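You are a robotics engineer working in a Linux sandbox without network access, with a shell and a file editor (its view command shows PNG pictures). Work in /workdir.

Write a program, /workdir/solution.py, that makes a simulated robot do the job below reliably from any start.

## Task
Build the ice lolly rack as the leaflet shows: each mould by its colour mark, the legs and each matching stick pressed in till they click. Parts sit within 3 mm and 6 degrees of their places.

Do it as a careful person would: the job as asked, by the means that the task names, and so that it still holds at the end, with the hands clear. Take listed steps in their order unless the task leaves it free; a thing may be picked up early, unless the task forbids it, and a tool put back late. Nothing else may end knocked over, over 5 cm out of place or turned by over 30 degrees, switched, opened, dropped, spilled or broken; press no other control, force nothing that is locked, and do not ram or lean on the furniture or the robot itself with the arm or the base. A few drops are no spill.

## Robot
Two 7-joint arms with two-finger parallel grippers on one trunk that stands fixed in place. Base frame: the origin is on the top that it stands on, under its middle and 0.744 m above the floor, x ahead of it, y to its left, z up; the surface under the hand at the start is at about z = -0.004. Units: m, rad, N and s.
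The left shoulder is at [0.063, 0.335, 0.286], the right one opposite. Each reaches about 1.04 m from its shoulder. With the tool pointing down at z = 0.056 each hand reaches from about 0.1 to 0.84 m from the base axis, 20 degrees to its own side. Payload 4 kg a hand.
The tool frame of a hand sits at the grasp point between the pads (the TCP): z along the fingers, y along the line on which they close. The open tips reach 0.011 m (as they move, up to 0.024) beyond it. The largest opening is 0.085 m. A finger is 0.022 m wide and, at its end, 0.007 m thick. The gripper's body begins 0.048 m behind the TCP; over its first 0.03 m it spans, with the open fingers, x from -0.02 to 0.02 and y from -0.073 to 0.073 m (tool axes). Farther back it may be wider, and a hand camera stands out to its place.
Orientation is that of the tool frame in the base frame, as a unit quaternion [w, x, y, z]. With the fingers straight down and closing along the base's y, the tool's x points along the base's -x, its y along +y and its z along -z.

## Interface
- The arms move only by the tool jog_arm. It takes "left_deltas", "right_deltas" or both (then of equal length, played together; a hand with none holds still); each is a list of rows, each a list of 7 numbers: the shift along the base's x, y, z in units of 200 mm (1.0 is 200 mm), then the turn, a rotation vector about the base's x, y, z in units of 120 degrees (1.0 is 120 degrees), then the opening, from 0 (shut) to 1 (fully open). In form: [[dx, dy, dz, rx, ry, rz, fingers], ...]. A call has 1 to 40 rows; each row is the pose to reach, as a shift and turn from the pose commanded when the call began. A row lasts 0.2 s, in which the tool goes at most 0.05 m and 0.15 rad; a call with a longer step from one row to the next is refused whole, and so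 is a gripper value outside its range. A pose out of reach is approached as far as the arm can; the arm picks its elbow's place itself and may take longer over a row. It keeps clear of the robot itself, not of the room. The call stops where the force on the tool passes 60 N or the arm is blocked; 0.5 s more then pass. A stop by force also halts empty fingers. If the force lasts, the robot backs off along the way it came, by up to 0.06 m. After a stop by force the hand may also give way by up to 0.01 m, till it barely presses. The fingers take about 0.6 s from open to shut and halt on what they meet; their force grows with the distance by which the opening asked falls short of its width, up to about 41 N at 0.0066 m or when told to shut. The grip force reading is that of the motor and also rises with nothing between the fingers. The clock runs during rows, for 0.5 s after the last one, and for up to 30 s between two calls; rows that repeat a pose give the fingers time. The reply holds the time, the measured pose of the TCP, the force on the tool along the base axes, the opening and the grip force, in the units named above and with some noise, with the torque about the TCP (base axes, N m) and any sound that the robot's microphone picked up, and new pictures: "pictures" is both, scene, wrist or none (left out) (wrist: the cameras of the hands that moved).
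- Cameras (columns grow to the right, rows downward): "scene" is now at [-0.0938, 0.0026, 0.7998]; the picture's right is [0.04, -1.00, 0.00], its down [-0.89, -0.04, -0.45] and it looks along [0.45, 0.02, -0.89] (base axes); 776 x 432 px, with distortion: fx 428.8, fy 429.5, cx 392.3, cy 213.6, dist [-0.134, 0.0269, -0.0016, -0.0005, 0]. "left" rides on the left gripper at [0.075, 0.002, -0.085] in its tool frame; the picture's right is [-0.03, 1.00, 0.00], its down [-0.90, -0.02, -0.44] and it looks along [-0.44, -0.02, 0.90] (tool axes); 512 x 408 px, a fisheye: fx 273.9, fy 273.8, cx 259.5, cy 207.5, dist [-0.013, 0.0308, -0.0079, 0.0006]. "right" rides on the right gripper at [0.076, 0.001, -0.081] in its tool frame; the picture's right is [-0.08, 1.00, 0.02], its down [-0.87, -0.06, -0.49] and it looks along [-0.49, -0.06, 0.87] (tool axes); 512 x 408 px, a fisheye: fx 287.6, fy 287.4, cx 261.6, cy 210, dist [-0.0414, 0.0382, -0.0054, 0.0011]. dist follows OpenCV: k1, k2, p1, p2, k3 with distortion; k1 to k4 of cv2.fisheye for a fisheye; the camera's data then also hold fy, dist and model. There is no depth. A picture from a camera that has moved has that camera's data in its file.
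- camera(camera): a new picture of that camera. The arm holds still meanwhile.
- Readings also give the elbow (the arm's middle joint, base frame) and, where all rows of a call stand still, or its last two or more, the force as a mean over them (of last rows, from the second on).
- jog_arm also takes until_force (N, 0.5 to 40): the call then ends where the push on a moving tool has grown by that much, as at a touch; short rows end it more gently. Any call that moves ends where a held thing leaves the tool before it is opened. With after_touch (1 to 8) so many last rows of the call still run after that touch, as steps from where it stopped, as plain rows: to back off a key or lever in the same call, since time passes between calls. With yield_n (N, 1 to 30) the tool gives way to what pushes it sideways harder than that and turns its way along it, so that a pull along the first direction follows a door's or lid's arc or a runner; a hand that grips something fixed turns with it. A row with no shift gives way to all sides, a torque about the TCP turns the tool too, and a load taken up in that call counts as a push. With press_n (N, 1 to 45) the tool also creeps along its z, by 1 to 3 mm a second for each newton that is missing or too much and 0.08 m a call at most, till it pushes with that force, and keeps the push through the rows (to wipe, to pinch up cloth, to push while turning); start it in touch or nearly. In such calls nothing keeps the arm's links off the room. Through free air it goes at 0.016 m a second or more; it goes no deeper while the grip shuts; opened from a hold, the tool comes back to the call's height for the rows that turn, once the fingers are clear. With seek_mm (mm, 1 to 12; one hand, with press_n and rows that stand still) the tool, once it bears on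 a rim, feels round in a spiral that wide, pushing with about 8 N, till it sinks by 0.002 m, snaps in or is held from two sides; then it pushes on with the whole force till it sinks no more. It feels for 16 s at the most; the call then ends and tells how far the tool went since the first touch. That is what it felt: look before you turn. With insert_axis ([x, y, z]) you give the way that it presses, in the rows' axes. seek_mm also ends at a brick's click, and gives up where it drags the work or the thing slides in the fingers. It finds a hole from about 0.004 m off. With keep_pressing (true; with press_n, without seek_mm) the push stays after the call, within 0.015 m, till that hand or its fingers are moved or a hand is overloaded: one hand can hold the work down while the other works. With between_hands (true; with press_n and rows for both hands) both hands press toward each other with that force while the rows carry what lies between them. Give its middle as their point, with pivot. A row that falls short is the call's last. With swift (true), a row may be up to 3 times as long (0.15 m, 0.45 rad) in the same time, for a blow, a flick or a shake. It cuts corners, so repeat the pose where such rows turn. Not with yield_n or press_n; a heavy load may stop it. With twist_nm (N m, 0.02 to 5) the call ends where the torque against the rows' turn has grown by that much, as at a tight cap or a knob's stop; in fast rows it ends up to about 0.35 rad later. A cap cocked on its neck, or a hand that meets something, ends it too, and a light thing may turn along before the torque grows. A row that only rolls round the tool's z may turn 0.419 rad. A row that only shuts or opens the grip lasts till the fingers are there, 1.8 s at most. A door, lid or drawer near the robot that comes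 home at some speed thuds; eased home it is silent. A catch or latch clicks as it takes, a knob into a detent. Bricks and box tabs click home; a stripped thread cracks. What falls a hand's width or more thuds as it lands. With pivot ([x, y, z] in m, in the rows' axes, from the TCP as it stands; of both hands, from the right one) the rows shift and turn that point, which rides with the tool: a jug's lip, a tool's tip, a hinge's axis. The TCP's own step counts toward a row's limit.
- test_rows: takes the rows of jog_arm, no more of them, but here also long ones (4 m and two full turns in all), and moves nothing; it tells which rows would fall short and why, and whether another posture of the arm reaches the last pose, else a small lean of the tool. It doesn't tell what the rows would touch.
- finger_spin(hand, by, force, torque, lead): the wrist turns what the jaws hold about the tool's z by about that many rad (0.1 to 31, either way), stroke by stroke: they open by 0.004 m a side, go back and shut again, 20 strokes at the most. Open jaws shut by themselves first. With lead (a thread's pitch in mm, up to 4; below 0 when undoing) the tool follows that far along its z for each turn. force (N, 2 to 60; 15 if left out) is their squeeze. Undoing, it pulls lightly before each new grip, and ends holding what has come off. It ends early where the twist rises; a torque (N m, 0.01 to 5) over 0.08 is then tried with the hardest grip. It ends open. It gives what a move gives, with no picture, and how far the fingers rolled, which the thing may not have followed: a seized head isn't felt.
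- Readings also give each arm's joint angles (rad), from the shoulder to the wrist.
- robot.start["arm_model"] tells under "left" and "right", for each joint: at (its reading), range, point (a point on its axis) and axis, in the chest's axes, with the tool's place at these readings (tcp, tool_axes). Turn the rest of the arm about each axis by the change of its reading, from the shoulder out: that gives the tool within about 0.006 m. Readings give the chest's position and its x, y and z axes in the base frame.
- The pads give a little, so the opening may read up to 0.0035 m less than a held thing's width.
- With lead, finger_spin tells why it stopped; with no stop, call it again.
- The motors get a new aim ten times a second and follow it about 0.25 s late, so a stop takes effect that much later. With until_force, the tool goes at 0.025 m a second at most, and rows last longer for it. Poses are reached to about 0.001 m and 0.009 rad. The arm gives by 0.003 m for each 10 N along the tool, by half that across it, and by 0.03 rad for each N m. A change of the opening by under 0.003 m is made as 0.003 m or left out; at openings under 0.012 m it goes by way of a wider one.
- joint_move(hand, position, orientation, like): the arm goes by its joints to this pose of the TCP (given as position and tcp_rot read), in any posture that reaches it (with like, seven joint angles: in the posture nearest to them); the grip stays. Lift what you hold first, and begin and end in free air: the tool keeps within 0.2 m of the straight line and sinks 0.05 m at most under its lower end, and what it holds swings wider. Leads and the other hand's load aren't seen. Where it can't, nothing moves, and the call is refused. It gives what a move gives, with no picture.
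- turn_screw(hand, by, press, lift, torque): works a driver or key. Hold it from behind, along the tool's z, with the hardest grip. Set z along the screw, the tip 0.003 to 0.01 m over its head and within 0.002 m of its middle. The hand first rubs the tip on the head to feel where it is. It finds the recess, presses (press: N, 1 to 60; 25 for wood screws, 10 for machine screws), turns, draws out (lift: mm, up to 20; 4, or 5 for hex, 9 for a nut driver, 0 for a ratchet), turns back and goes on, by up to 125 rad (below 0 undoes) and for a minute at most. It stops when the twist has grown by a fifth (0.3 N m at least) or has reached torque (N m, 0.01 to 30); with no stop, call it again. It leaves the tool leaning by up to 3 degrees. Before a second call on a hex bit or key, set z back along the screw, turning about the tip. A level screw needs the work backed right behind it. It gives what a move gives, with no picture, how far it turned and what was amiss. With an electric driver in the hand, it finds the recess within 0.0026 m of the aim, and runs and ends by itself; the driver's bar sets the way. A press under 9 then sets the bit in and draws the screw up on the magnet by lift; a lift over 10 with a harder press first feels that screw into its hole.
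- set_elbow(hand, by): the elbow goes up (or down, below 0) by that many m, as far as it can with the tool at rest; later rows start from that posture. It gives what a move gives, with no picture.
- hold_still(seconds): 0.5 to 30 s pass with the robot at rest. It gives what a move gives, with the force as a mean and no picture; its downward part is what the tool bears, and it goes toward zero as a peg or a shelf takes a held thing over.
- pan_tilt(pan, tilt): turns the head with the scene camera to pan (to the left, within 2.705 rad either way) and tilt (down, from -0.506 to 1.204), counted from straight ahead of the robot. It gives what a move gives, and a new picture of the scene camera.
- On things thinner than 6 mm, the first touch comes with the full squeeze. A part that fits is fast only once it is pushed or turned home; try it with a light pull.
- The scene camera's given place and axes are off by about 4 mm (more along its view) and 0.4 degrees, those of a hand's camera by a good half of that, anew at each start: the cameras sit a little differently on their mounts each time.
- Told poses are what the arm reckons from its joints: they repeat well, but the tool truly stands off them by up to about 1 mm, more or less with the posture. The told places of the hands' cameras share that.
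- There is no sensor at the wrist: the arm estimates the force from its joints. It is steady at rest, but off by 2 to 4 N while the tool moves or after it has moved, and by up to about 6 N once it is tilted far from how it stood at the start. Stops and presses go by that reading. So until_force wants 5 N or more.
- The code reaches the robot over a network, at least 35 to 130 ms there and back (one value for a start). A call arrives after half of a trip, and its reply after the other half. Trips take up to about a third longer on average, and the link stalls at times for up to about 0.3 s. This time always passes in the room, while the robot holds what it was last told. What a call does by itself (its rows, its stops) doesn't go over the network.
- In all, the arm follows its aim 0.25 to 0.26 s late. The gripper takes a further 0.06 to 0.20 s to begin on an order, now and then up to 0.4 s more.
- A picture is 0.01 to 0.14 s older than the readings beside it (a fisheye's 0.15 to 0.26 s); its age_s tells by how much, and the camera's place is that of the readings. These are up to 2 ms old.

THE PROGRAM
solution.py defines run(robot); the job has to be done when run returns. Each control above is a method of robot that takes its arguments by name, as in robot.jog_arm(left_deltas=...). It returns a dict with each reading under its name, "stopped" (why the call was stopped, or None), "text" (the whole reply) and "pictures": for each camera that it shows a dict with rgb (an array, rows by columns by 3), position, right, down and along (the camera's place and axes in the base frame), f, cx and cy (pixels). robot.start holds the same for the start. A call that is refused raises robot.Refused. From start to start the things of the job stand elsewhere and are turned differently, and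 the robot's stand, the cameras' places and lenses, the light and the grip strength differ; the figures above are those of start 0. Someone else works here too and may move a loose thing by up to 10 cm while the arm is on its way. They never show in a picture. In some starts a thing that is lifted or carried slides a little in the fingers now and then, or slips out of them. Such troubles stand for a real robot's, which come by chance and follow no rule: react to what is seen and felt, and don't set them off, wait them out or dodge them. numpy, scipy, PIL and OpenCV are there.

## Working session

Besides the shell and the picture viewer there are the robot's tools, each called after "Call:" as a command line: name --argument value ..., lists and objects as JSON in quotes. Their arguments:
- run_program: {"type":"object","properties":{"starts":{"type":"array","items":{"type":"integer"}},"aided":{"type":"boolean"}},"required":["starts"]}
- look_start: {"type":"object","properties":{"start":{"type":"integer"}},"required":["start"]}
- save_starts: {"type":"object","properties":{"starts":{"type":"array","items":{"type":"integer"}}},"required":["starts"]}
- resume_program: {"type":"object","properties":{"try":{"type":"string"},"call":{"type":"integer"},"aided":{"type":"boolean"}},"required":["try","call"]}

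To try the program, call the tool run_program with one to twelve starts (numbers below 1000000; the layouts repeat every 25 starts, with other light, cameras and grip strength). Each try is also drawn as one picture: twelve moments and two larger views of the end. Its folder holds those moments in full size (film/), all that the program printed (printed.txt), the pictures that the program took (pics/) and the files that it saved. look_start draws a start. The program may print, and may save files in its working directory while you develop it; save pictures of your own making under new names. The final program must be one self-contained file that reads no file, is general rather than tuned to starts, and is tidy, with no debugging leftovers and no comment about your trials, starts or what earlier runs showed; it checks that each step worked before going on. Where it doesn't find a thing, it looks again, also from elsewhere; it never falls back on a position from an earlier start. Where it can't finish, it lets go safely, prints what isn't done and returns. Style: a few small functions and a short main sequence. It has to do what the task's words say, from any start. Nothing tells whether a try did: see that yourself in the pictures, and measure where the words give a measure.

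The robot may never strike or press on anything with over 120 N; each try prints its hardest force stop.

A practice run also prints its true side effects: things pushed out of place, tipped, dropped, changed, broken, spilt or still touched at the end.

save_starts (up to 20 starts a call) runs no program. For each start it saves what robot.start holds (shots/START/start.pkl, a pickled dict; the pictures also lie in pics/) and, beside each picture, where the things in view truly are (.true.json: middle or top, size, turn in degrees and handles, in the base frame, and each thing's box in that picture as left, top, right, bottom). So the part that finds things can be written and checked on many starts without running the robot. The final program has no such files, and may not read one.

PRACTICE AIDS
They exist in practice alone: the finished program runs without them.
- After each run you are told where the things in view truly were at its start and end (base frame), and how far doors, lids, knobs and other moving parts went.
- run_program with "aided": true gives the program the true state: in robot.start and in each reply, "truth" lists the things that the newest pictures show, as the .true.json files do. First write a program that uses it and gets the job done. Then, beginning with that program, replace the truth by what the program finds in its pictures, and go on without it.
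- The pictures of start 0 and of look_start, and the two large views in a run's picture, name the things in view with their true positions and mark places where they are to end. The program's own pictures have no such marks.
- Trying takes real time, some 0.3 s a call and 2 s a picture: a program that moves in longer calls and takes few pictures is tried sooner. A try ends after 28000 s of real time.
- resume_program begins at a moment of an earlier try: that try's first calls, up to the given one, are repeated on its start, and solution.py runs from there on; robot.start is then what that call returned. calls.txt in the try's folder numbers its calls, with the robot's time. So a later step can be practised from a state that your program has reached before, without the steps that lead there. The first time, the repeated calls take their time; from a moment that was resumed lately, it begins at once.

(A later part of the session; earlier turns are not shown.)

```bash
cd /workdir && cat p1_*.py p2_*.py p3_*.py
```

```text
"""Builds the ice lolly rack in the leaflet's order: legs, plate, moulds, sticks.

Things are found in the hand cameras' pictures by matching their shapes. A part that
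stands is taken from above by the hand that suits it best. A part that lies is pinched
by the left hand, turned upright and passed to the right one.
"""
from contextlib import suppress
from dataclasses import dataclass, field, replace
from functools import cached_property, lru_cache
from itertools import product

import cv2
import numpy as np
from numpy.linalg import inv, norm
from scipy.spatial import ConvexHull
from scipy.spatial.transform import Rotation

MM = 0.001
HUES = {"teal": 178, "blue": 223, "purple": 273, "pink": 342,
        "red": 2, "orange": 23, "yellow": 46, "green": 112}
HOLES = {colour: (52 * (k % 4) - 78, 36 if k < 4 else -36) for k, colour in enumerate(HUES)}
SOCKETS = (-114, 114)


class Failed(Exception):
    """A step did not work."""


# ---------------------------------------------------------------- poses

def pose(at=(0, 0, 0), turn=(0, 0, 0)):
    frame = np.eye(4)
    frame[:3, :3] = cv2.Rodrigues(np.array(turn, float))[0]
    frame[:3, 3] = at
    return frame


def level(at, yaw):
    return pose(at, (0, 0, yaw))


def downward(at, yaw):
    """A tool that points down, with its camera toward the yaw."""
    return level(at, yaw) @ pose(turn=(np.pi, 0, 0))


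def raised(frame, by):
    return pose((0, 0, by)) @ frame


def moved_to(frame, at):
    return pose(at - frame[:3, 3]) @ frame


def apply(frame, points):
    return np.asarray(points, float) @ frame[:3, :3].T + frame[:3, 3]


def unit(vectors):
    return vectors / (norm(vectors, axis=-1, keepdims=True) + 1e-12)


def wrap(angle, period=2 * np.pi):
    return (angle + period / 2) % period - period / 2


def bearing(vector):
    return np.arctan2(vector[1], vector[0])


def tilt_of(frame):
    return np.arccos(np.clip(frame[2, 2], -1, 1))


def change(start, end):
    """The shift and the turn that lead from one pose to the other."""
    return end[:3, 3] - start[:3, 3], Rotation.from_matrix(end[:3, :3] @ start[:3, :3].T).as_rotvec()


def between(start, end, share):
    shift, turn = change(start, end)
    return moved_to(pose(turn=turn * share) @ start, start[:3, 3] + shift * share)


def apart(one, other):
    return norm(one[:3, 3] - other[:3, 3])


def around(at, reach):
    return [(middle - reach, middle + reach) for middle in at[:2]]


# ---------------------------------------------------------------- shapes, given in mm

def ring(length, width, z, at=(0, 0), radius=0):
    """Corners of a level, rounded rectangle, counter-clockwise."""
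    corners = []
    for quarter, (sx, sy) in enumerate(((1, 1), (-1, 1), (-1, -1), (1, -1))):
        for angle in (quarter + np.linspace(0, 1, 4 if radius else 1)) * np.pi / 2:
            corners.append((at[0] + sx * (length / 2 - radius) + radius * np.cos(angle),
                            at[1] + sy * (width / 2 - radius) + radius * np.sin(angle), z))
    return np.array(corners)


def oval(length, width, *heights):
    """Corners of a level, squarish ellipse at each of the heights."""
    angles = np.linspace(0, 2 * np.pi, 20, endpoint=False)
    circle = np.column_stack([np.cos(angles), np.sin(angles)])
    corners = circle / norm(circle, 3, axis=1, keepdims=True) * (length / 2, width / 2)
    return np.array([(x, y, z) for z in heights for x, y in corners])


def box(length, width, bottom, top, at=(0, 0)):
    return np.vstack([ring(length, width, z, at) for z in (bottom, top)])


def edge_samples(start, end, face, other_face, outward):
    """Rows of: a point on the edge, its direction, the two faces' normals, the way out."""
    count = int(np.ceil(norm(end - start) / (3 * MM)))
    direction = unit(end - start)
    return [(start + (end - start) * (k + 0.5) / count, direction, face, other_face, outward) for k in range(count)]


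class Solid:
    """A convex body."""

    def __init__(self, corners):
        self.hull = ConvexHull(corners)
        planes = np.unique(self.hull.equations.round(6), axis=0)
        self.normals, self.offsets = planes[:, :3], planes[:, 3:]

    def distance(self, points):
        return (self.normals @ points.T + self.offsets).max(0)

    def hit(self, eye, rays, grown=0.0):
        """How far each ray goes till it enters the body; inf if it misses."""
        slope = self.normals @ rays.T + 1e-12
        reach = (grown - self.offsets - self.normals @ eye[:, None]) / slope
        enter = np.where(slope < 0, reach, 0).max(0)
        return np.where((0 < enter) & (enter < np.where(slope > 0, reach, np.inf).min(0)), enter, np.inf)

    def edges(self):
        hull, rows = self.hull, []
        for face, neighbours in enumerate(hull.neighbors):
            for corner, other in enumerate(neighbours):
                a, b = hull.equations[[face, other], :3]
                if face < other and a @ b < 0.999:
                    rows += edge_samples(*hull.points[np.delete(hull.simplices[face], corner)], a, b, unit(a + b))
        return rows


class Shape:
    """Convex bodies, and the rims of bright level faces (holes run clockwise)."""

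    def __init__(self, scale, bodies=(), rims=()):
        self.solids = [Solid(corners * scale * MM) for corners in bodies]
        up = np.array([0, 0, 1.0])
        groups = [[row for rim in rims for a, b in zip(rim, np.roll(rim, -1, 0))
                   for row in edge_samples(a * scale * MM, b * scale * MM, up, -up, unit(np.cross(b - a, up)))]]
        groups += [solid.edges() for solid in self.solids]
        self.samples = np.array(sum(groups, []))
        self.owner = np.repeat(np.arange(len(groups)) - 1, [len(group) for group in groups])
        self.radius = norm(self.samples[:, 0], axis=1).max()

    @cached_property
    def points(self):
        return np.vstack([self.samples[::3, 0]] + [solid.hull.points for solid in self.solids])

    def distance(self, points):
        return np.min([solid.distance(points) for solid in self.solids], axis=0)

    def gap(self, other, frame):
        """The distance to another shape at that pose in this one's frame; below 0 if they overlap."""
        return min(self.distance(apply(frame, other.points)).min(), other.distance(apply(inv(frame), self.points)).min())

    def outline(self, eye):
        """Points, directions and ways out of the outline seen from the eye."""
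        sight = self.samples[:, 0] - eye
        grazing = (self.samples[:, 2] * sight).sum(1) * (self.samples[:, 3] * sight).sum(1) < 0
        samples, owner, sight = self.samples[grazing], self.owner[grazing], sight[grazing]
        limit = np.where(owner < 0, norm(sight, axis=1) - MM, 1e3)
        free = np.ones(len(samples), bool)
        for k, solid in enumerate(self.solids):
            free &= (owner == k) | (solid.hit(eye, unit(sight)) > limit)
        return samples[free, 0], samples[free, 1], samples[free, 4]


def tip_reach(opening):
    """How far the finger tips reach beyond the TCP at an opening."""
    return np.sqrt(0.05715 ** 2 - (opening / 2 - 0.005) ** 2) - 0.0325


@lru_cache(maxsize=None)
def gripper_in_mm(opening):
    half, tip = opening / 2, tip_reach(opening * MM) / MM
    finger = [(22, half, half + 7, tip - 37, tip), (18, half + 7, half + 14, tip - 40, tip - 5),
              (40, half + 1, half + 32, tip - 60, tip - 38), (40, 10, 62 + half / 6, -95, tip - 55)]
    fingers = [box(length, outer - inner, back, front, (0, side * (inner + outer) / 2))
               for length, inner, outer, back, front in finger for side in (1, -1)]
    palm, camera = box(72, 88, -140, -63), box(34, 32, -118, -80, (86, 0))
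    return Shape(1, fingers + [palm, camera, box(125, 92, -185, -140, (17, 0)), oval(100, 100, -350, -185)])


def gripper(opening):
    return gripper_in_mm(round(opening / MM))
# ---------------------------------------------------------------- pictures

def sample(image, pixels):
    return cv2.remap(image, pixels.astype(np.float32), None, cv2.INTER_LINEAR)


def make_channel(rgb, name):
    """A picture of how much each pixel looks like what the name says."""
    if name == "white":
        return rgb.min(2)
    if name == "dark":
        return -rgb.max(2)
    if name == "relief":
        light = np.log(rgb.min(2) + 0.15)
        return np.clip(4 * (cv2.GaussianBlur(light, (0, 0), 0.8) - cv2.GaussianBlur(light, (0, 0), 4)), -0.5, 0.5)
    hue, saturation, value = cv2.split(cv2.cvtColor(cv2.GaussianBlur(rgb, (0, 0), 0.7), cv2.COLOR_RGB2HSV))
    purity = saturation * value / (value + 0.1)
    if name == "plain":
        return -np.maximum(np.tanh(np.hypot(*np.gradient(np.log(value + 0.15))) / 0.05), purity > 0.3)
    off = np.abs(wrap(hue - HUES[name], 360))
    rival = np.min([np.abs(wrap(hue - HUES[other], 360)) for other in HUES if other != name], axis=0)
    return purity * np.clip((rival - off) / 8 + 0.75, 0, 1) * np.clip((35 - off) / 10, 0, 1)


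class View:
    """A fisheye picture, its camera's pose and how far each ray is free of known things."""

    COARSE = 4

    def __init__(self, picture, tool, opening):
        self.tool, self.opening, self.channels = tool, opening, {}
        axes = Rotation.from_matrix(np.column_stack([picture[way] for way in ("right", "down", "along")]))
        self.frame = self.told = pose(picture["position"], axes.as_rotvec())
        self.focal = np.array([picture["f"], picture["fy"]])
        self.centre = np.array([picture["cx"], picture["cy"]])
        self.lens = np.append(np.asarray(picture["dist"])[3::-1], 1)
        rgb = picture["rgb"].astype(np.float32)
        lit = rgb[::4, ::4].reshape(-1, 3)
        lit = lit[lit.mean(1) >= np.median(lit.mean(1))] + 1e-3
        self.rgb = (rgb / np.median(lit / lit.mean(1, keepdims=True), axis=0) / np.median(lit)).astype(np.float32)
        rows, columns = np.mgrid[:rgb.shape[0]:self.COARSE, :rgb.shape[1]:self.COARSE]
        self.rays = self.directions(np.dstack([columns, rows]) + (self.COARSE - 1) / 2)
        self.hide_behind([])

    def channel(self, name):
        if name not in self.channels:
            self.channels[name] = make_channel(self.rgb, name).astype(np.float32)
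        return self.channels[name]

    def directions(self, pixels):
        flat = (pixels - self.centre) / self.focal
        angle = radius = norm(flat, axis=-1, keepdims=True)
        for _ in range(6):
            angle = radius / np.polyval(self.lens, angle ** 2)
        return np.concatenate([unit(flat) * np.sin(angle), np.cos(angle)], -1)

    def project(self, points):
        local = (points - self.frame[:3, 3]) @ self.frame[:3, :3]
        radius = np.hypot(local[..., :1], local[..., 1:2]) + 1e-12
        angle = np.arctan2(radius, local[..., 2:])
        return self.centre + self.focal * local[..., :2] * (angle * np.polyval(self.lens, angle ** 2) / radius)

    def hide_behind(self, bodies):
        self.free = np.where(self.rays[..., 2] > 0.55, 10, 0).astype(np.float32)
        self.free[[0, -1]] = self.free[:, [0, -1]] = 0
        for shape, frame in bodies:
            local = inv(frame) @ self.frame
            eye, rays = local[:3, 3], self.rays @ local[:3, :3].T
            near = eye @ eye - (rays @ eye) ** 2 < (shape.radius + 5 * MM) ** 2
            for solid in shape.solids:
                self.free[near] = np.minimum(self.free[near], solid.hit(eye, rays[near], 3 * MM) + 5 * MM)

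    def sees(self, points, pixels):
        column, row = np.moveaxis(np.clip(pixels / self.COARSE, 0, np.array(self.free.shape[::-1]) - 1), -1, 0)
        return norm(points - self.frame[:3, 3], axis=-1) < self.free[row.astype(int), column.astype(int)]


# ---------------------------------------------------------------- matching shapes

@dataclass
class Look:
    """How a thing shows in pictures, and the ways in which it may rest."""

    shape: Shape
    rests: list
    channel: str = "white"      # in which its outline shows
    cue: str = "relief"         # in which it is searched for
    step: float = 2 * MM        # of the search
    period: float = np.pi       # of its turns about the vertical
    tilt: float = 0.0           # how far it may lean from a rest
    guesses: int = 12           # how many of the search's finds are matched closely
    enough: float = 0.45        # the support from which it counts as found
    probes: list = None         # points where the cue is high, and low
    marks: dict = field(default_factory=dict)

    def __post_init__(self):
        if self.probes is None:
            samples = self.shape.samples[np.linspace(0, len(self.shape.samples) - 1, 80).astype(int)]
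            self.probes = [samples[:, 0] + by * samples[:, 4] for by in (-2 * MM, 1.5 * self.step)]


@dataclass
class Match:
    """A pose, the share of its outline that lies on edges, and how many points of it are in sight."""

    frame: np.ndarray
    share: float = 0
    seen: int = 0

    @property
    def support(self):
        return self.share * self.seen / (self.seen + 10)


def match_edges(shape, frame, view, channel, reach):
    """For each outline point in sight: its place, its pull on the picture, the gap to the nearest edge."""
    points, along, out = shape.outline(apply(inv(frame), view.frame[:3, 3]))
    points = apply(frame, points)
    pixels = view.project(points)
    seen = view.sees(points, pixels)
    if not seen.any():
        return np.zeros((0, 3)), np.zeros((0, 3)), np.zeros(0)
    points, pixels = points[seen], pixels[seen]
    slopes = (view.project(points[:, None] + 1e-5 * np.eye(3)) - pixels[:, None]) / 1e-5
    along, out = (np.einsum("ni,nij->nj", way[seen] @ frame[:3, :3].T, slopes) for way in (along, out))
    normal = unit(along[:, ::-1] * (1, -1))
    normal *= np.where((normal * out).sum(1) < 0, -1, 1)[:, None]
    steps = np.arange(-reach - 3, reach + 3.1, 0.5)
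    profile = sample(view.channel(channel), pixels[:, None] + steps[:, None] * normal[:, None])
    fall = cv2.GaussianBlur(profile[:, :-2] - profile[:, 2:], (5, 1), 1.0)
    inside, outside = profile[:, :-12], profile[:, 12:]
    valid = inside - outside > (np.maximum(0.12, outside / 2) if channel in HUES else 0.06)
    score = fall[:, 5:-5] * valid * np.exp(-(steps[6:-6] / reach) ** 2)
    best, each = score.argmax(1) + 5, np.arange(len(points))
    before, peak, after = (fall[each, best + k] for k in (-1, 0, 1))
    gap = steps[best + 1] + np.clip(0.25 * (after - before) / np.maximum(2 * peak - before - after, 1e-6), -1, 1)
    return points, np.einsum("nij,nj->ni", slopes, normal), np.where(score.max(1) > 0.01, gap, 1e3)


def fit(shape, frame, views, channel, slack, reaches=(8, 6, 4, 3, 2, 2), axes=np.eye(3)):
    """Moves a shape onto its edges in the views.

    slack: how far it may shift along the axes, turn about them, and grow.
    """
    slack, moved = np.append(slack, 0.3), np.zeros(8)
    for reach in reaches:
        edges = [match_edges(shape, frame, view, channel, reach) for view in views]
        points, pull, gap = map(np.concatenate, zip(*edges))
        if len(gap) < 10:
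            return Match(frame)
        arm = points - frame[:3, 3]
        slopes = np.column_stack([pull @ axes, np.cross(arm, pull) @ axes, (arm * pull).sum(1), np.ones(len(gap))])
        slopes, step = slopes * slack, np.zeros(8)
        for width in (1.5 * reach, reach, 0.75 * reach):
            weighted = slopes.T * np.clip(1 - ((gap - slopes @ step) / width) ** 2, 0, 1) ** 2 / reach
            step = np.linalg.solve(weighted @ slopes + np.eye(8), weighted @ gap - moved)
        moved[:7] += step[:7]
        shift, turn, (growth, _) = np.split(step * slack, (3, 6))
        frame = moved_to(pose(turn=axes @ turn) @ frame @ np.diag([1 + growth] * 3 + [1]), frame[:3, 3] + axes @ shift)
    on_edge = np.abs(gap - slopes @ step) < np.maximum(1.2, 0.8 * MM * norm(pull, axis=1))
    return Match(frame, on_edge.mean(), max(len(edge[0]) for edge in edges))


class Evidence:
    """What the views show of a channel on a grid over an area, layer by layer."""

    def __init__(self, views, channel, area, step, border):
        self.views, self.channel, self.step, self.layers = views, channel, step, {}
        self.border = int(border / step) + 2
        self.xs, self.ys = (np.arange(low - self.border * step, high + (self.border + 1) * step, step)
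                            for low, high in area)

    def layer(self, number):
        if number not in self.layers:
            points = np.stack(np.broadcast_arrays(self.xs[:, None], self.ys, self.step * number), -1)
            total, count = 0, 0.5
            for view in self.views:
                pixels = view.project(points)
                weight = view.sees(points, pixels) * (0.35 / norm(points - view.frame[:3, 3], axis=-1)) ** 2
                total, count = total + weight * sample(view.channel(self.channel), pixels), count + weight
            self.layers[number] = (total / count).astype(np.float32)
        return self.layers[number]

    def mean_at(self, points):
        """The mean over the points, for each shift of them to a place in the area."""
        rows, columns = len(self.xs) - 2 * self.border, len(self.ys) - 2 * self.border
        total = np.zeros((rows, columns), np.float32)
        for row, column, layer in np.rint(points / self.step + (self.border, self.border, 0)).astype(int):
            total += self.layer(layer)[row:row + rows, column:column + columns]
        return total / len(points)

    def peaks(self, inside, outside, rest, yaws, count=4):
        """The shifts and turns of a resting shape at which its inside stands out most, with their scores."""
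        best = turns = -1.0
        for yaw in yaws:
            frame = level((0, 0, 0), yaw) @ rest
            score = self.mean_at(apply(frame, inside)) - self.mean_at(apply(frame, outside))
            best, turns = np.maximum(score, best), np.where(score > best, yaw, turns)
        for _ in range(count):
            row, column = np.unravel_index(best.argmax(), best.shape)
            at = self.xs[row + self.border], self.ys[column + self.border], 0
            yield best[row, column], level(at, turns[row, column]) @ rest
            cv2.circle(best, (int(column), int(row)), int(0.02 / self.step), -1, -1)


def marks_seen(marks, frame, views):
    """How clearly the views show the colour marks of a thing at that pose."""
    total = 0
    for view, (colour, at) in product(views, marks.items()):
        point = apply(frame, [[at]])
        pixel = view.project(point)
        total += (view.sees(point, pixel) * sample(view.channel(colour), pixel)).item()
    return total


def recognise(look, views, area, table):
    """The best match of a look in the area."""
    radius = norm(np.vstack(look.probes), axis=1).max()
    evidence = Evidence(views, look.cue, area, look.step, radius)
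    yaws = np.arange(-look.period / 2, look.period / 2, 2 * look.step / radius)
    guesses = [guess for rest in look.rests for guess in evidence.peaks(*look.probes, raised(rest, table), yaws)]
    slack = (0.01, 0.01, 0.003, look.tilt, look.tilt, 0.2, 0)
    matches = [(score, fit(look.shape, frame, views, look.channel, slack))
               for score, frame in sorted(guesses, key=lambda guess: -guess[0])[:look.guesses]]
    match = max(matches, key=lambda pair: pair[0] * pair[1].support ** 2)[1]
    match.frame = max(match.frame, match.frame @ level((0, 0, 0), np.pi), key=lambda f: marks_seen(look.marks, f, views))
    return match
# ---------------------------------------------------------------- the things of the set

TUMBLED = [pose((0, 0, z), (tilt, 0, 0)) @ level((0, 0, 0), roll) for z, tilt, roll in
           product(np.arange(0.02, 0.18, 0.01), np.linspace(0, np.pi, 11), np.arange(4) * np.pi / 4)]


@dataclass(eq=False)
class Thing:
    """Something on the table: its bulk, how it looks, and where it is."""

    name: str
    bulk: Shape
    look: Look = None           # as it is laid out
    fallen: Look = None         # after a fall
    mouth: Look = None          # from close above, if that tells more
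    frame: np.ndarray = None
    built: bool = False         # whether it is a piece of the rack by now

    @property
    def corners(self):
        return apply(self.frame, self.bulk.points)

    @property
    def stands(self):
        return tilt_of(self.frame) < 0.6

    def gap(self, shape, frame):
        return self.bulk.gap(shape, inv(self.frame) @ frame)


@dataclass(eq=False)
class Part(Thing):
    """A thing that is to be built in."""

    anchor: Thing = None        # what it is built onto
    seat: np.ndarray = None     # its place in the anchor's frame
    entry: float = 0.0          # how far over its seat it is clear of the rack
    tips: float = 0.0           # the finger tips' height on it when it is held from above
    width: float = 0.0          # between the pads then
    pinches: tuple = ()         # places along it where it can be pinched when it lies
    passing: tuple = (0, 0)     # the range of those that leaves room for the other hand
    brim: float = 0.0           # the thickness of one that stands up when it lies
    turns: tuple = (0, np.pi)   # the ways round in which it fits
    clicks: bool = False
    tried: list = field(default_factory=list)

    @property
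    def place(self):
        return (self.anchor.frame if self.anchor.built else self.anchor.place) @ self.seat


def make_leaflet():
    slope = pose(turn=(0, -np.pi / 3, 0))
    board = ring(297, 420, 0, (148.5, 0))
    wedge = np.vstack([board, apply(inv(slope), ring(150, 420, 0, (75, 0)))])
    return Thing("leaflet", Shape(1, [wedge]), Look(Shape(1, rims=[board]), [slope], step=4 * MM, period=1.0, enough=0.3))


def make_base(scale):
    sockets = [(x, 0) for x in SOCKETS]
    rims = [ring(18, 104, 0, at) for at in sockets] + [ring(6.6, 92, 0, at)[::-1] for at in sockets]
    bodies = [box(18, 104, -14, 0, at) for at in sockets] + [box(256, 132, -20, -14)]
    look = Look(Shape(scale, rims=rims), [pose((0, 0, 20 * scale * MM))], enough=0.4)
    return Thing("base", Shape(scale, bodies), look, built=True)


def make_site(scale, base):
    """The space that the finished rack takes."""
    return Part("site", Shape(scale, [box(256, 148, -20, 85), box(190, 128, 85, 141)]), anchor=base, seat=pose())


def make_stand(scale):
    """The tray with the bridge that holds the sticks; the bridge is plain but for its edge and its eight slots."""
    mm = scale * MM
    slots = list(product((-90, -30, 30, 90), (-39, 39), [0]))
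    plain = list(product((-114, -60, 0, 60, 114), range(-64, 65, 16), [0]))
    edge = list(product(range(-110, 111, 20), (-72, 72), [0])) + list(product((-122, 122), range(-60, 61, 20), [0]))
    bridge = [box(244, 144, -5, 0)] + [box(5, 144, -64, 0, (x, 0)) for x in (-119.5, 119.5)]
    rim = [box(4, 322, -70, -59, (x, -77)) for x in (-134, 134)] + [box(272, 4, -70, -59, (0, y)) for y in (-236, 82)]
    tray = np.vstack([ring(272, 322, z, (0, -77), 12) for z in (-70, -59)])
    look = Look(Shape(scale, bridge + [tray], [ring(6, 16, 0, at) for at in slots]), [level((0, 0, 70 * mm), -np.pi / 2)],
                "dark", "plain", guesses=1, enough=0.25, probes=[np.array(plain) * mm, np.array(5 * slots + edge) * mm])
    return Thing("stick stand", Shape(scale, bridge + rim), look)


def make_leg(scale, base, socket):
    mm = scale * MM
    tops = [ring(length, 6, z, (x, 0)) for length, z, x in
            ((7, 0, -41.5), (12, 12, -30), (44, 0, 0), (12, 12, 30), (7, 0, 41.5))]
    bulk = Shape(scale, [box(90, 6, -87, 0)] + [box(16, 6, 0, 12, (x, 0)) for x in (-30, 30)])
    standing = Look(Shape(scale, rims=tops), [pose((0, 0, z * mm)) for z in (88, 92)])
    fallen = Look(bulk, [pose((0, 0, z * mm), (np.pi / 2, 0, 0)) for z in (4, 12, 20)], period=2 * np.pi, tilt=0.1)
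    return Part("leg", bulk, standing, fallen, anchor=base, seat=level((socket * mm, 0, 73 * mm), np.pi / 2),
                entry=14 * mm, tips=-22 * MM, width=6 * mm, pinches=(13 * MM,), passing=(0, 0.02), clicks=True)


def make_plate(scale, base):
    """It goes on with the teal row at the back, as on the leaflet."""
    mm = scale * MM
    holes = [ring(27, 49, 0, at, 9) for at in HOLES.values()]
    marks = {colour: ring(32, 8, 0, (x, np.sign(y) * 68)) for colour, (x, y) in HOLES.items()}
    slots = [ring(7, 17, 0, at) for at in product(SOCKETS, (-30, 30))]
    look = Look(Shape(scale, rims=[rim[::-1] for rim in [*holes, *marks.values(), *slots]]),
                [pose((0, 0, z * mm)) for z in (8, 16, 24)], step=3 * MM, tilt=0.1,
                marks={colour: corners.mean(0) * mm for colour, corners in marks.items()})
    fallen = replace(look, rests=[rest for rest in TUMBLED if tilt_of(rest) < 0.7 and rest[2, 3] < 0.125], period=2 * np.pi)
    return Part("plate", Shape(scale, [box(252, 148, -4, 0), box(40, 6, 0, 22)]), look, fallen, anchor=base,
                seat=level((0, 0, 77 * mm), 0 if base.frame[0, 1] > 0 else np.pi),
                entry=12 * mm, tips=3.5 * MM, width=6 * mm, turns=(0,))


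def colour_looks(shape, colour, rests, tilt):
    look = Look(shape, rests, colour, colour, 5 * MM, 2 * np.pi, tilt, enough=0.22)
    return look, replace(look, rests=TUMBLED, tilt=0.1, guesses=30)


def make_mould(scale, plate, colour):
    mm = scale * MM
    taper = np.vstack([oval(48, 26, -21), oval(37, 18, -100)])
    shape = Shape(scale, [oval(48, 26, -18, 0), oval(54, 32, -21, -18), taper])
    rests = [pose((0, 0, 103 * mm)), pose((0, 0, 20 * mm), (1.48, 0, 0)), pose((0, 0, 31 * mm), (0, 1.47, 0))]
    mouth = Look(Shape(scale, rims=[oval(43.7, 21.3, 0)]), rests[:1], "dark")
    return Part(colour + " mould", shape, *colour_looks(shape, colour, rests, 0.003), mouth, anchor=plate,
                seat=level(np.append(HOLES[colour], 21) * mm, np.pi / 2), entry=79 * mm, tips=-14 * mm, width=26 * mm,
                pinches=np.array([-70, -55, -85, -40, -5]) * mm, passing=(-0.1, -0.045))


def make_stick(scale, mould, colour):
    mm = scale * MM
    shape = Shape(scale, [oval(22, 10.4, 3, 43), oval(56, 32, 0, 3), oval(43, 22, -5, 0), box(14, 3, -64, -5)])
    rests = [pose((0, 0, z * mm), (tilt, 0, 0)) for z, tilt in ((75, 0), (18, 1.34), (18, 1.85))]
    return Part(colour + " stick", shape, *colour_looks(shape, colour, rests, 0.03), anchor=mould, seat=pose(),
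                entry=65 * mm, tips=11 * mm, width=10.4 * mm, passing=(-62 * mm, -25 * mm), brim=8 * mm, clicks=True,
                pinches=np.array([-38, -30, -46, -54, -60, 20, 30, 38, -20, -66, 45, -70, 0]) * mm)
```

```bash
cd /workdir && cat p4_*.py p5_*.py
```

```text
# ---------------------------------------------------------------- the arms

OPEN = 0.085
HIGH = 0.30             # the TCP's height when it passes over everything
LINKS = (0.421, 0.314)  # the upper arm and the forearm
WRIST = 0.31            # behind the TCP
REACH = (0.25, 0.72)    # of the wrist from the shoulder


class Hand:
    """One arm: its readings, its moves, its camera and what it holds."""

    def __init__(self, robot, name):
        self.robot, self.name, self.reply = robot, name, robot.start
        self.side = 1 if name == "left" else -1
        self.shoulder = np.add(robot.start["chest position"], robot.start["arm_model"][name]["point"][1])
        self.aim, self.jaws = self.tool, OPEN
        self.camera_error = np.zeros(3)
        self.part = self.hold = self.purpose = None

    @property
    def tool(self):
        quaternion = np.roll(self.reply[self.name + "_tcp_rot"], -1)
        return pose(self.reply[self.name + "_position"], Rotation.from_quat(quaternion).as_rotvec())

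    @property
    def opening(self):
        return self.reply[self.name + "_opening"]

    @property
    def joints(self):
        return self.reply[self.name + "_joint angles"]

    @property
    def clicked(self):
        return any(sound in str(self.reply.get("heard")) for sound in ("snap", "click"))

    def wrist(self, tool):
        return apply(tool, (0, 0, -WRIST)) - self.shoulder

    def posture(self, tool):
        """The tool's lean from the vertical, and its twist from the camera facing away from the shoulder."""
        axis = np.array([tool[1, 2], -tool[0, 2], 0])
        lean = unit(axis) * np.arctan2(norm(axis), -tool[2, 2])
        return lean, wrap(bearing((pose(turn=-lean) @ tool)[:, 0]) - bearing(tool[:3, 3] - self.shoulder))

    def strain(self, tool, rise=0.0):
        """How awkward a pose is for the arm; inf if it, or the way up from it, is out of reach."""
        twist = abs(self.posture(tool)[1])
        if norm(self.wrist(tool)) < REACH[0] or norm(self.wrist(raised(tool, rise))) > REACH[1] or twist > 2.8:
            return np.inf
        return 0.1 * twist + max(0, twist - 2.2) * (1 if self.name == "left" else 4)

    def arrived(self, goal):
        """Takes in the readings after a move; tells whether it reached the goal."""
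        shift, turn = change(self.tool, goal)
        reached = not self.reply["stopped"] and norm(shift) < 2.5 * MM and norm(turn) < 0.03
        self.aim = between(goal, self.tool, 0.3 if reached else 1)
        if self.part:
            self.part.frame = self.tool @ self.hold
            if self.opening < 1.5 * MM:
                part, self.part = self.part, None
                raise Failed(f"the {part.name} slipped out of the fingers")
        return reached

    def play(self, frames, **options):
        """Plays one row for each pose; tells whether the last one was reached."""
        changes = [change(self.aim, frame) for frame in frames]
        rows = [np.hstack([shift / 0.2, turn / np.radians(120), self.jaws / OPEN]).tolist() for shift, turn in changes]
        self.reply = self.robot.jog_arm(**{self.name + "_deltas": rows}, **options)
        return self.arrived(frames[-1])

    def swing(self, goal, steps=1):
        """Goes by the joints, with the whole arm in one upright plane."""
        (upper, lower), start = LINKS, self.aim
        for tool in (between(start, goal, (k + 1) / steps) for k in range(steps)):
            wrist = self.wrist(tool)
            bend = np.arccos(np.clip((wrist @ wrist - upper ** 2 - lower ** 2) / (2 * upper * lower), -1, 1))
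            stoop = np.arccos(unit(wrist)[2]) - np.arcsin(lower * np.sin(bend) / norm(wrist))
            nod = np.pi - np.arctan2(tool[:2, 2] @ unit(wrist[:2]), -tool[2, 2]) - stoop - bend
            like = np.array([-self.side * bearing(wrist), stoop, 0, bend, 0, nod, -self.side * self.posture(tool)[1]])
            quaternion = np.roll(Rotation.from_matrix(tool[:3, :3]).as_quat(), 1)
            self.reply = self.robot.joint_move(hand=self.name, position=tool[:3, 3].tolist(),
                                               orientation=quaternion.tolist(), like=like.tolist())
            self.arrived(tool)

    def lift_elbow(self):
        """Unwinds the shoulder, or brings the elbow back up, if it has swung out to a side."""
        if abs(self.joints[2]) > 1.2 and self.aim[2, 3] > HIGH - 0.01:
            with suppress(self.robot.Refused):
                self.swing(self.aim)
        elbow, wrist = self.reply[self.name + "_elbow"] - self.shoulder, self.wrist(self.tool)
        if abs(norm(elbow[:2]) * np.sin(bearing(elbow) - bearing(wrist))) > 0.06:
            self.reply = self.robot.set_elbow(hand=self.name, by=0.1)

    def follow(self, goals, stride=0.045, **options):
        """Goes straight from goal to goal; tells whether it got to the end."""
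        frames = []
        for start, goal in zip([self.aim] + goals, goals):
            shift, turn = change(start, goal)
            count = int(max(norm(shift) / stride, norm(turn) / 0.14)) + 1
            frames += [between(start, goal, (k + 1) / count) for k in range(count)]
        for stretch in np.array_split(frames, len(frames) // 20 + 1):
            if not options:
                self.lift_elbow()
            if not self.play([*stretch, stretch[-1]], **options):
                return False
        return True

    def go(self, *goals):
        """Moves through free air."""
        if self.follow(list(goals)):
            return
        if self.reply["stopped"] or apart(self.tool, goals[-1]) > 0.02 or not self.follow([goals[-1]]):
            raise Failed(f"the {self.name} arm did not get where it should")

    def feel(self, goal, force=8):
        """Moves slowly till the goal or a touch; gives the distance that is left."""
        self.follow([goal], 5 * MM, until_force=force)
        return apart(self.tool, goal)

    def overhead(self, tool, height):
        """The pose at that height, or as high as the arm reaches there."""
        wrist = self.wrist(tool)
        headroom = np.sqrt(max(0, REACH[1] ** 2 - wrist[:2] @ wrist[:2])) - wrist[2]
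        return raised(tool, min(height - tool[2, 3], headroom))

    def rise(self):
        if self.aim[2, 3] < HIGH - 0.01:
            self.go(self.overhead(self.aim, HIGH))

    def travel(self, goal, height=HIGH):
        """Up, across and down; it bends round the arm's own column and unwinds the wrist."""
        start, end = self.aim[:3, 3] - self.shoulder, goal[:3, 3] - self.shoulder
        (lean, twist), (end_lean, end_twist) = self.posture(self.aim), self.posture(goal)
        joint = -self.side * self.joints[6]
        yaw, end_yaw = bearing(start) + joint + wrap(twist - joint), bearing(end) + end_twist
        length = norm((end - start)[:2])
        count = int(max(length / 0.036, (norm(end_lean - lean) + abs(end_yaw - yaw)) / 0.135)) + 1
        path = []
        for share in np.linspace(0, 1, count + 1):
            at = (start + (end - start) * share)[:2]
            berth = min(0.3, norm(start[:2]) + share * length / 2, norm(end[:2]) + (1 - share) * length / 2)
            at = np.append(self.shoulder[:2] + unit(at) * max(norm(at), berth), 0)
            frame = pose(at, lean + (end_lean - lean) * share) @ downward((0, 0, 0), yaw + (end_yaw - yaw) * share)
            path.append(self.overhead(frame, np.interp(share, (0, 1), np.maximum(height, (self.aim[2, 3], goal[2, 3])))))
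        self.go(*path, goal)

    def set_jaws(self, opening):
        self.jaws = min(opening, OPEN)
        self.play([self.aim] * 3)

    def press(self, force, **options):
        self.play([self.aim] * 10, press_n=force, insert_axis=[0, 0, -1], **options)

    def release(self):
        self.part = None
        self.set_jaws(self.opening + 7 * MM)
        self.go(self.overhead(self.aim, self.aim[2, 3] + 0.06))

    def look(self):
        self.play([self.aim], pictures="wrist")
        return self.corrected(View(self.reply["pictures"][self.name], self.tool, self.opening))

    def corrected(self, view):
        view.frame = pose(-view.tool[:3, :3] @ self.camera_error) @ view.told
        return view

    def calibrate(self, views):
        """Finds how the camera sits on its bracket from where it sees the open fingers' pads."""
        pads = Shape(1, rims=[ring(25, 37, z, (0, -9.7), 4) for z in (-42.6, 42.6)])
        for view in views:
            view.frame = inv(view.tool) @ view.told
            view.hide_behind([])
        match = fit(pads, pose(turn=(np.pi / 2, 0, 0)), views, "dark", (0.004, 0.004, 0.004, 0, 0, 0, 0),
                    (14, 10, 8, 6, 4, 3, 2, 2))
        self.camera_error = match.frame[:3, 3]
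        for view in views:
            self.corrected(view)
# ---------------------------------------------------------------- finding things

SIZES = np.arange(0.92, 1.09, 0.02)
ROOM = (0.17, 0.57)     # behind the leaflet's foot and right of its middle, before a wall may come
HOVER = 0.215           # the TCP's height over the table for a close look


class Scene:
    """The two hands, and the things that they have found."""

    def __init__(self, robot):
        self.hands = self.left, self.right = Hand(robot, "left"), Hand(robot, "right")
        self.things, self.parts = [], []
        self.table, self.middle = -0.004, np.array([0.33, 0, 0])
        self.chance = np.random.default_rng(0)

    @property
    def free_hands(self):
        return [hand for hand in self.hands if not hand.part]

    def others(self, *these):
        return [thing for thing in self.things if thing.frame is not None and thing not in these]

    def clearance(self, shape, frame):
        """The distance from a shape to the nearest thing."""
        points = apply(frame, shape.points)
        low, high = points.min(0) - 0.03, points.max(0) + 0.03
        return min((thing.gap(shape, frame) for thing in self.others()
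                    if (thing.corners.max(0) > low).all() and (thing.corners.min(0) < high).all()), default=1)

    def indoors(self, points, margin=0.0):
        """The points, drawn in to keep that margin from the walls."""
        low, high = (-9, margin - ROOM[1], -9), (ROOM[0] - margin, 9, 9)
        return apply(self.room, np.clip(apply(inv(self.room), points), low, high))

    def nearest_hand(self, at):
        return min(self.hands, key=lambda hand: bool(hand.part) + norm(at[:2] - hand.shoulder[:2]))

    def approach(self, hand, tool):
        """Sends the other hand out of the way, and this one to the pose."""
        other = self.right if hand is self.left else self.left
        aside = max(other.side * frame[1, 3] for frame in (tool, hand.aim, pose(self.middle))) + 0.4
        aside = min(aside, other.side * self.middle[1] + (0.8 if other is self.left else 0.42))
        if other.side * other.aim[1, 3] < aside - 0.05 or other.aim[2, 3] < HIGH - 0.01:
            other.travel(downward((0.33, other.side * max(aside, 0.2), HIGH + 0.03), 0))
        shift, turn = change(hand.aim, tool)
        if norm(shift[:2]) < 0.02 and norm(turn) < 0.4:
            hand.go(tool)
        else:
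            hand.travel(tool)

    def look_at(self, hand, at, twist, back):
        """A view of a spot from that side and that far back, as near as the arm and the room allow."""
        yaw = bearing(at - hand.shoulder) + twist
        spot = self.indoors(apply(level((*at[:2], self.table), yaw), (back, 0, 0)), 0.13)
        out = (spot - hand.shoulder)[:2]
        spot[:2] = hand.shoulder[:2] + unit(out) * np.clip(norm(out), 0.24, 0.62)
        tool = raised(downward(spot, bearing(out) + np.clip(wrap(yaw - bearing(out)), -2.3, 2.3)), HOVER)
        while tool[2, 3] < HIGH and self.clearance(gripper(OPEN), tool) < 0.025:
            tool = raised(tool, 0.02)
        if not hand.part:
            hand.rise()
            hand.jaws = OPEN
        self.approach(hand, tool)
        return hand.look()

    def circle(self, hand, at, count=3, back=0.06):
        twists = np.linspace(-2, 2, count) + self.chance.uniform(-0.3, 0.3)
        return [self.look_at(hand, at, twist, back) for twist in twists]

    def sweep(self):
        """Views of the table on both sides of the base."""
        return [view for hand in self.hands for view in self.circle(hand, self.middle + (0.02, hand.side * 0.32, 0), 5, 0.14)]

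    def screened(self, views, *these):
        """The views, with all but these things blanked out."""
        for view in views:
            view.hide_behind([(gripper(view.opening), view.tool)] + [(t.bulk, t.frame) for t in self.others(*these)])
        return views

    def find(self, thing, views, area, may_have_fallen=False):
        """Finds a thing in the area; tells whether it is there."""
        look, views = thing.look, self.screened(views, thing)
        match = recognise(look, views, area, self.table)
        if may_have_fallen and thing.fallen and match.support < 0.45:
            area = around(match.frame[:3, 3], 0.08) if look.cue in HUES else area
            fallen = recognise(thing.fallen, views, area, self.table)
            if fallen.support > 1.3 * match.support:
                look, match = thing.fallen, fallen
        thing.frame = match.frame if match.support >= look.enough else None
        return thing.frame is not None

    def check(self, thing, views, slack, axes=np.eye(3)):
        """Corrects a thing's pose from close views; tells whether it is seen there."""
        look = (thing.mouth if thing.stands else thing.fallen) or thing.look
        match = fit(look.shape, thing.frame, self.screened(views, thing), look.channel, (*slack, 0),
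                    (10, 8, 6, 4, 3, 2, 2), axes)
        if match.support >= look.enough:
            self.shift(thing, match.frame @ inv(thing.frame))
        return match.support >= look.enough

    def shift(self, thing, by):
        """Moves a thing's pose, with all that is built onto it."""
        thing.frame = by @ thing.frame
        for part in self.parts:
            if part.built and part.anchor is thing:
                self.shift(part, by)

    def beside_base(self, right, left):
        return (0.05, self.middle[0] + 0.35), (self.middle[1] - right, self.middle[1] + left)

    def search(self, thing):
        """Looks for a thing from all round its last place, then all over the table."""
        if thing.frame is not None:
            at = thing.frame[:3, 3]
            if self.find(thing, self.circle(self.nearest_hand(at), at), around(at, 0.16), True):
                return
        if not self.find(thing, self.sweep(), self.beside_base(0.62, 0.8), True):
            raise Failed(f"the {thing.name} is not to be seen")

    def measure_base(self, views, area):
        """Finds the base, and from it the table's height; gives the size of the set."""
        self.things = []
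        views, slack = self.screened(views), (0.01, 0.01, 0.01, 0, 0, 0.1, 0.03)
        matches = [fit(look.shape, recognise(look, views, area, self.table).frame, views, "white", slack, (4, 3, 2, 2))
                   for look in (make_base(size).look for size in SIZES)]
        size, match = max(zip(SIZES, matches), key=lambda pair: pair[1].support)
        size *= norm(match.frame[:3, 0])
        self.base = make_base(size)
        if match.support < self.base.look.enough:
            raise Failed("the base is not to be seen")
        self.base.frame = level(match.frame[:3, 3], bearing(match.frame[:, 0]))
        self.table = self.base.corners[:, 2].min()
        self.middle = np.append(self.base.frame[:2, 3], self.table)
        self.things = [self.base]
        return size

    def map_ground(self, views):
        """Notes for spots all over the table how far it is bare around them."""
        evidence = Evidence(self.screened(views), "plain", self.beside_base(0.6, 0.7), 4 * MM, 0)
        layer = evidence.layer(round(self.table / evidence.step))
        bare = (layer < 0) & (cv2.blur(layer, (3, 3)) > np.median(layer) - 0.2)
        self.bare = cv2.distanceTransform(bare.astype(np.uint8), cv2.DIST_L2, 5)[::3, ::3].ravel() * evidence.step
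        self.spots = np.array(list(product(evidence.xs[::3], evidence.ys[::3], [self.table])))

    def free_spot(self, part, hands):
        """A bare place on the table, clear of all other things, that these hands reach."""
        things = self.others(part) + [replace(self.site, frame=self.site.place)]
        room = np.min([thing.bulk.distance(apply(inv(thing.frame), self.spots + (0, 0, z))) - z / 3
                       for thing in things for z in (0.02, 0.06)] + [self.bare], axis=0)
        reach = np.array([norm((self.spots - hand.shoulder)[:, :2], axis=1) for hand in hands])
        fair = ((reach > 0.28) & (reach < 0.64)).all(0) & (norm(self.indoors(self.spots, 0.12) - self.spots, axis=1) < MM)
        worth = np.minimum(room, 0.05 + room / 5) + 0.03 * hands[0].side * self.spots[:, 1]
        return self.spots[np.argmax(np.where(fair & (self.spots[:, 0] > 0.16), worth, -1))]

    def overview(self):
        """Views of the whole table from high up, by which the cameras are also set right."""
        views = []
        for hand, spots in ((self.left, (0.45, 0.15)), (self.right, (-0.3, -0.05))):
            hand.jaws = OPEN
            for y, twist in zip(spots, self.chance.uniform(-0.3, 0.3) + np.array([0, hand.side])):
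                self.approach(hand, downward((0.38, y, HIGH + 0.02), twist))
                views.append(hand.look())
            hand.calibrate(views[-2:])
        return views

    def survey(self):
        """Finds the base, the leaflet, the stick stand and as many of the parts as are in sight."""
        views = self.overview()
        self.measure_base(views, ((0.15, 0.55), (-0.45, 0.45)))
        leaflet = make_leaflet()
        if not self.find(leaflet, views, around(self.middle + (0.2, 0, 0), 0.15)):
            raise Failed("the leaflet is not to be seen")
        self.things.append(leaflet)
        self.room = level(leaflet.frame[:3, 3], bearing(leaflet.frame[:, 0]))
        views += self.circle(self.nearest_hand(self.middle), self.middle) + self.sweep()
        size = self.measure_base(views, around(self.middle, 0.03))
        self.stand, self.site, self.plate = make_stand(size), make_site(size, self.base), make_plate(size, self.base)
        self.legs = [make_leg(size, self.base, socket) for socket in SOCKETS]
        self.moulds = [make_mould(size, self.plate, colour) for colour in HUES]
        self.sticks = [make_stick(size, mould, colour) for mould, colour in zip(self.moulds, HUES)]
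        self.parts = self.legs + [self.plate] + self.moulds + self.sticks
        self.things += [leaflet, self.stand] + self.parts
        for things, right, left in (([self.stand], -0.15, 0.55), ([self.plate], 0.55, 0), (self.legs, -0.1, 0.55),
                                    (self.moulds, 0.62, 0.15), (self.sticks, 0.05, 0.8)):
            for thing in things:
                self.find(thing, views, self.beside_base(right, left))
        self.map_ground(views)
```

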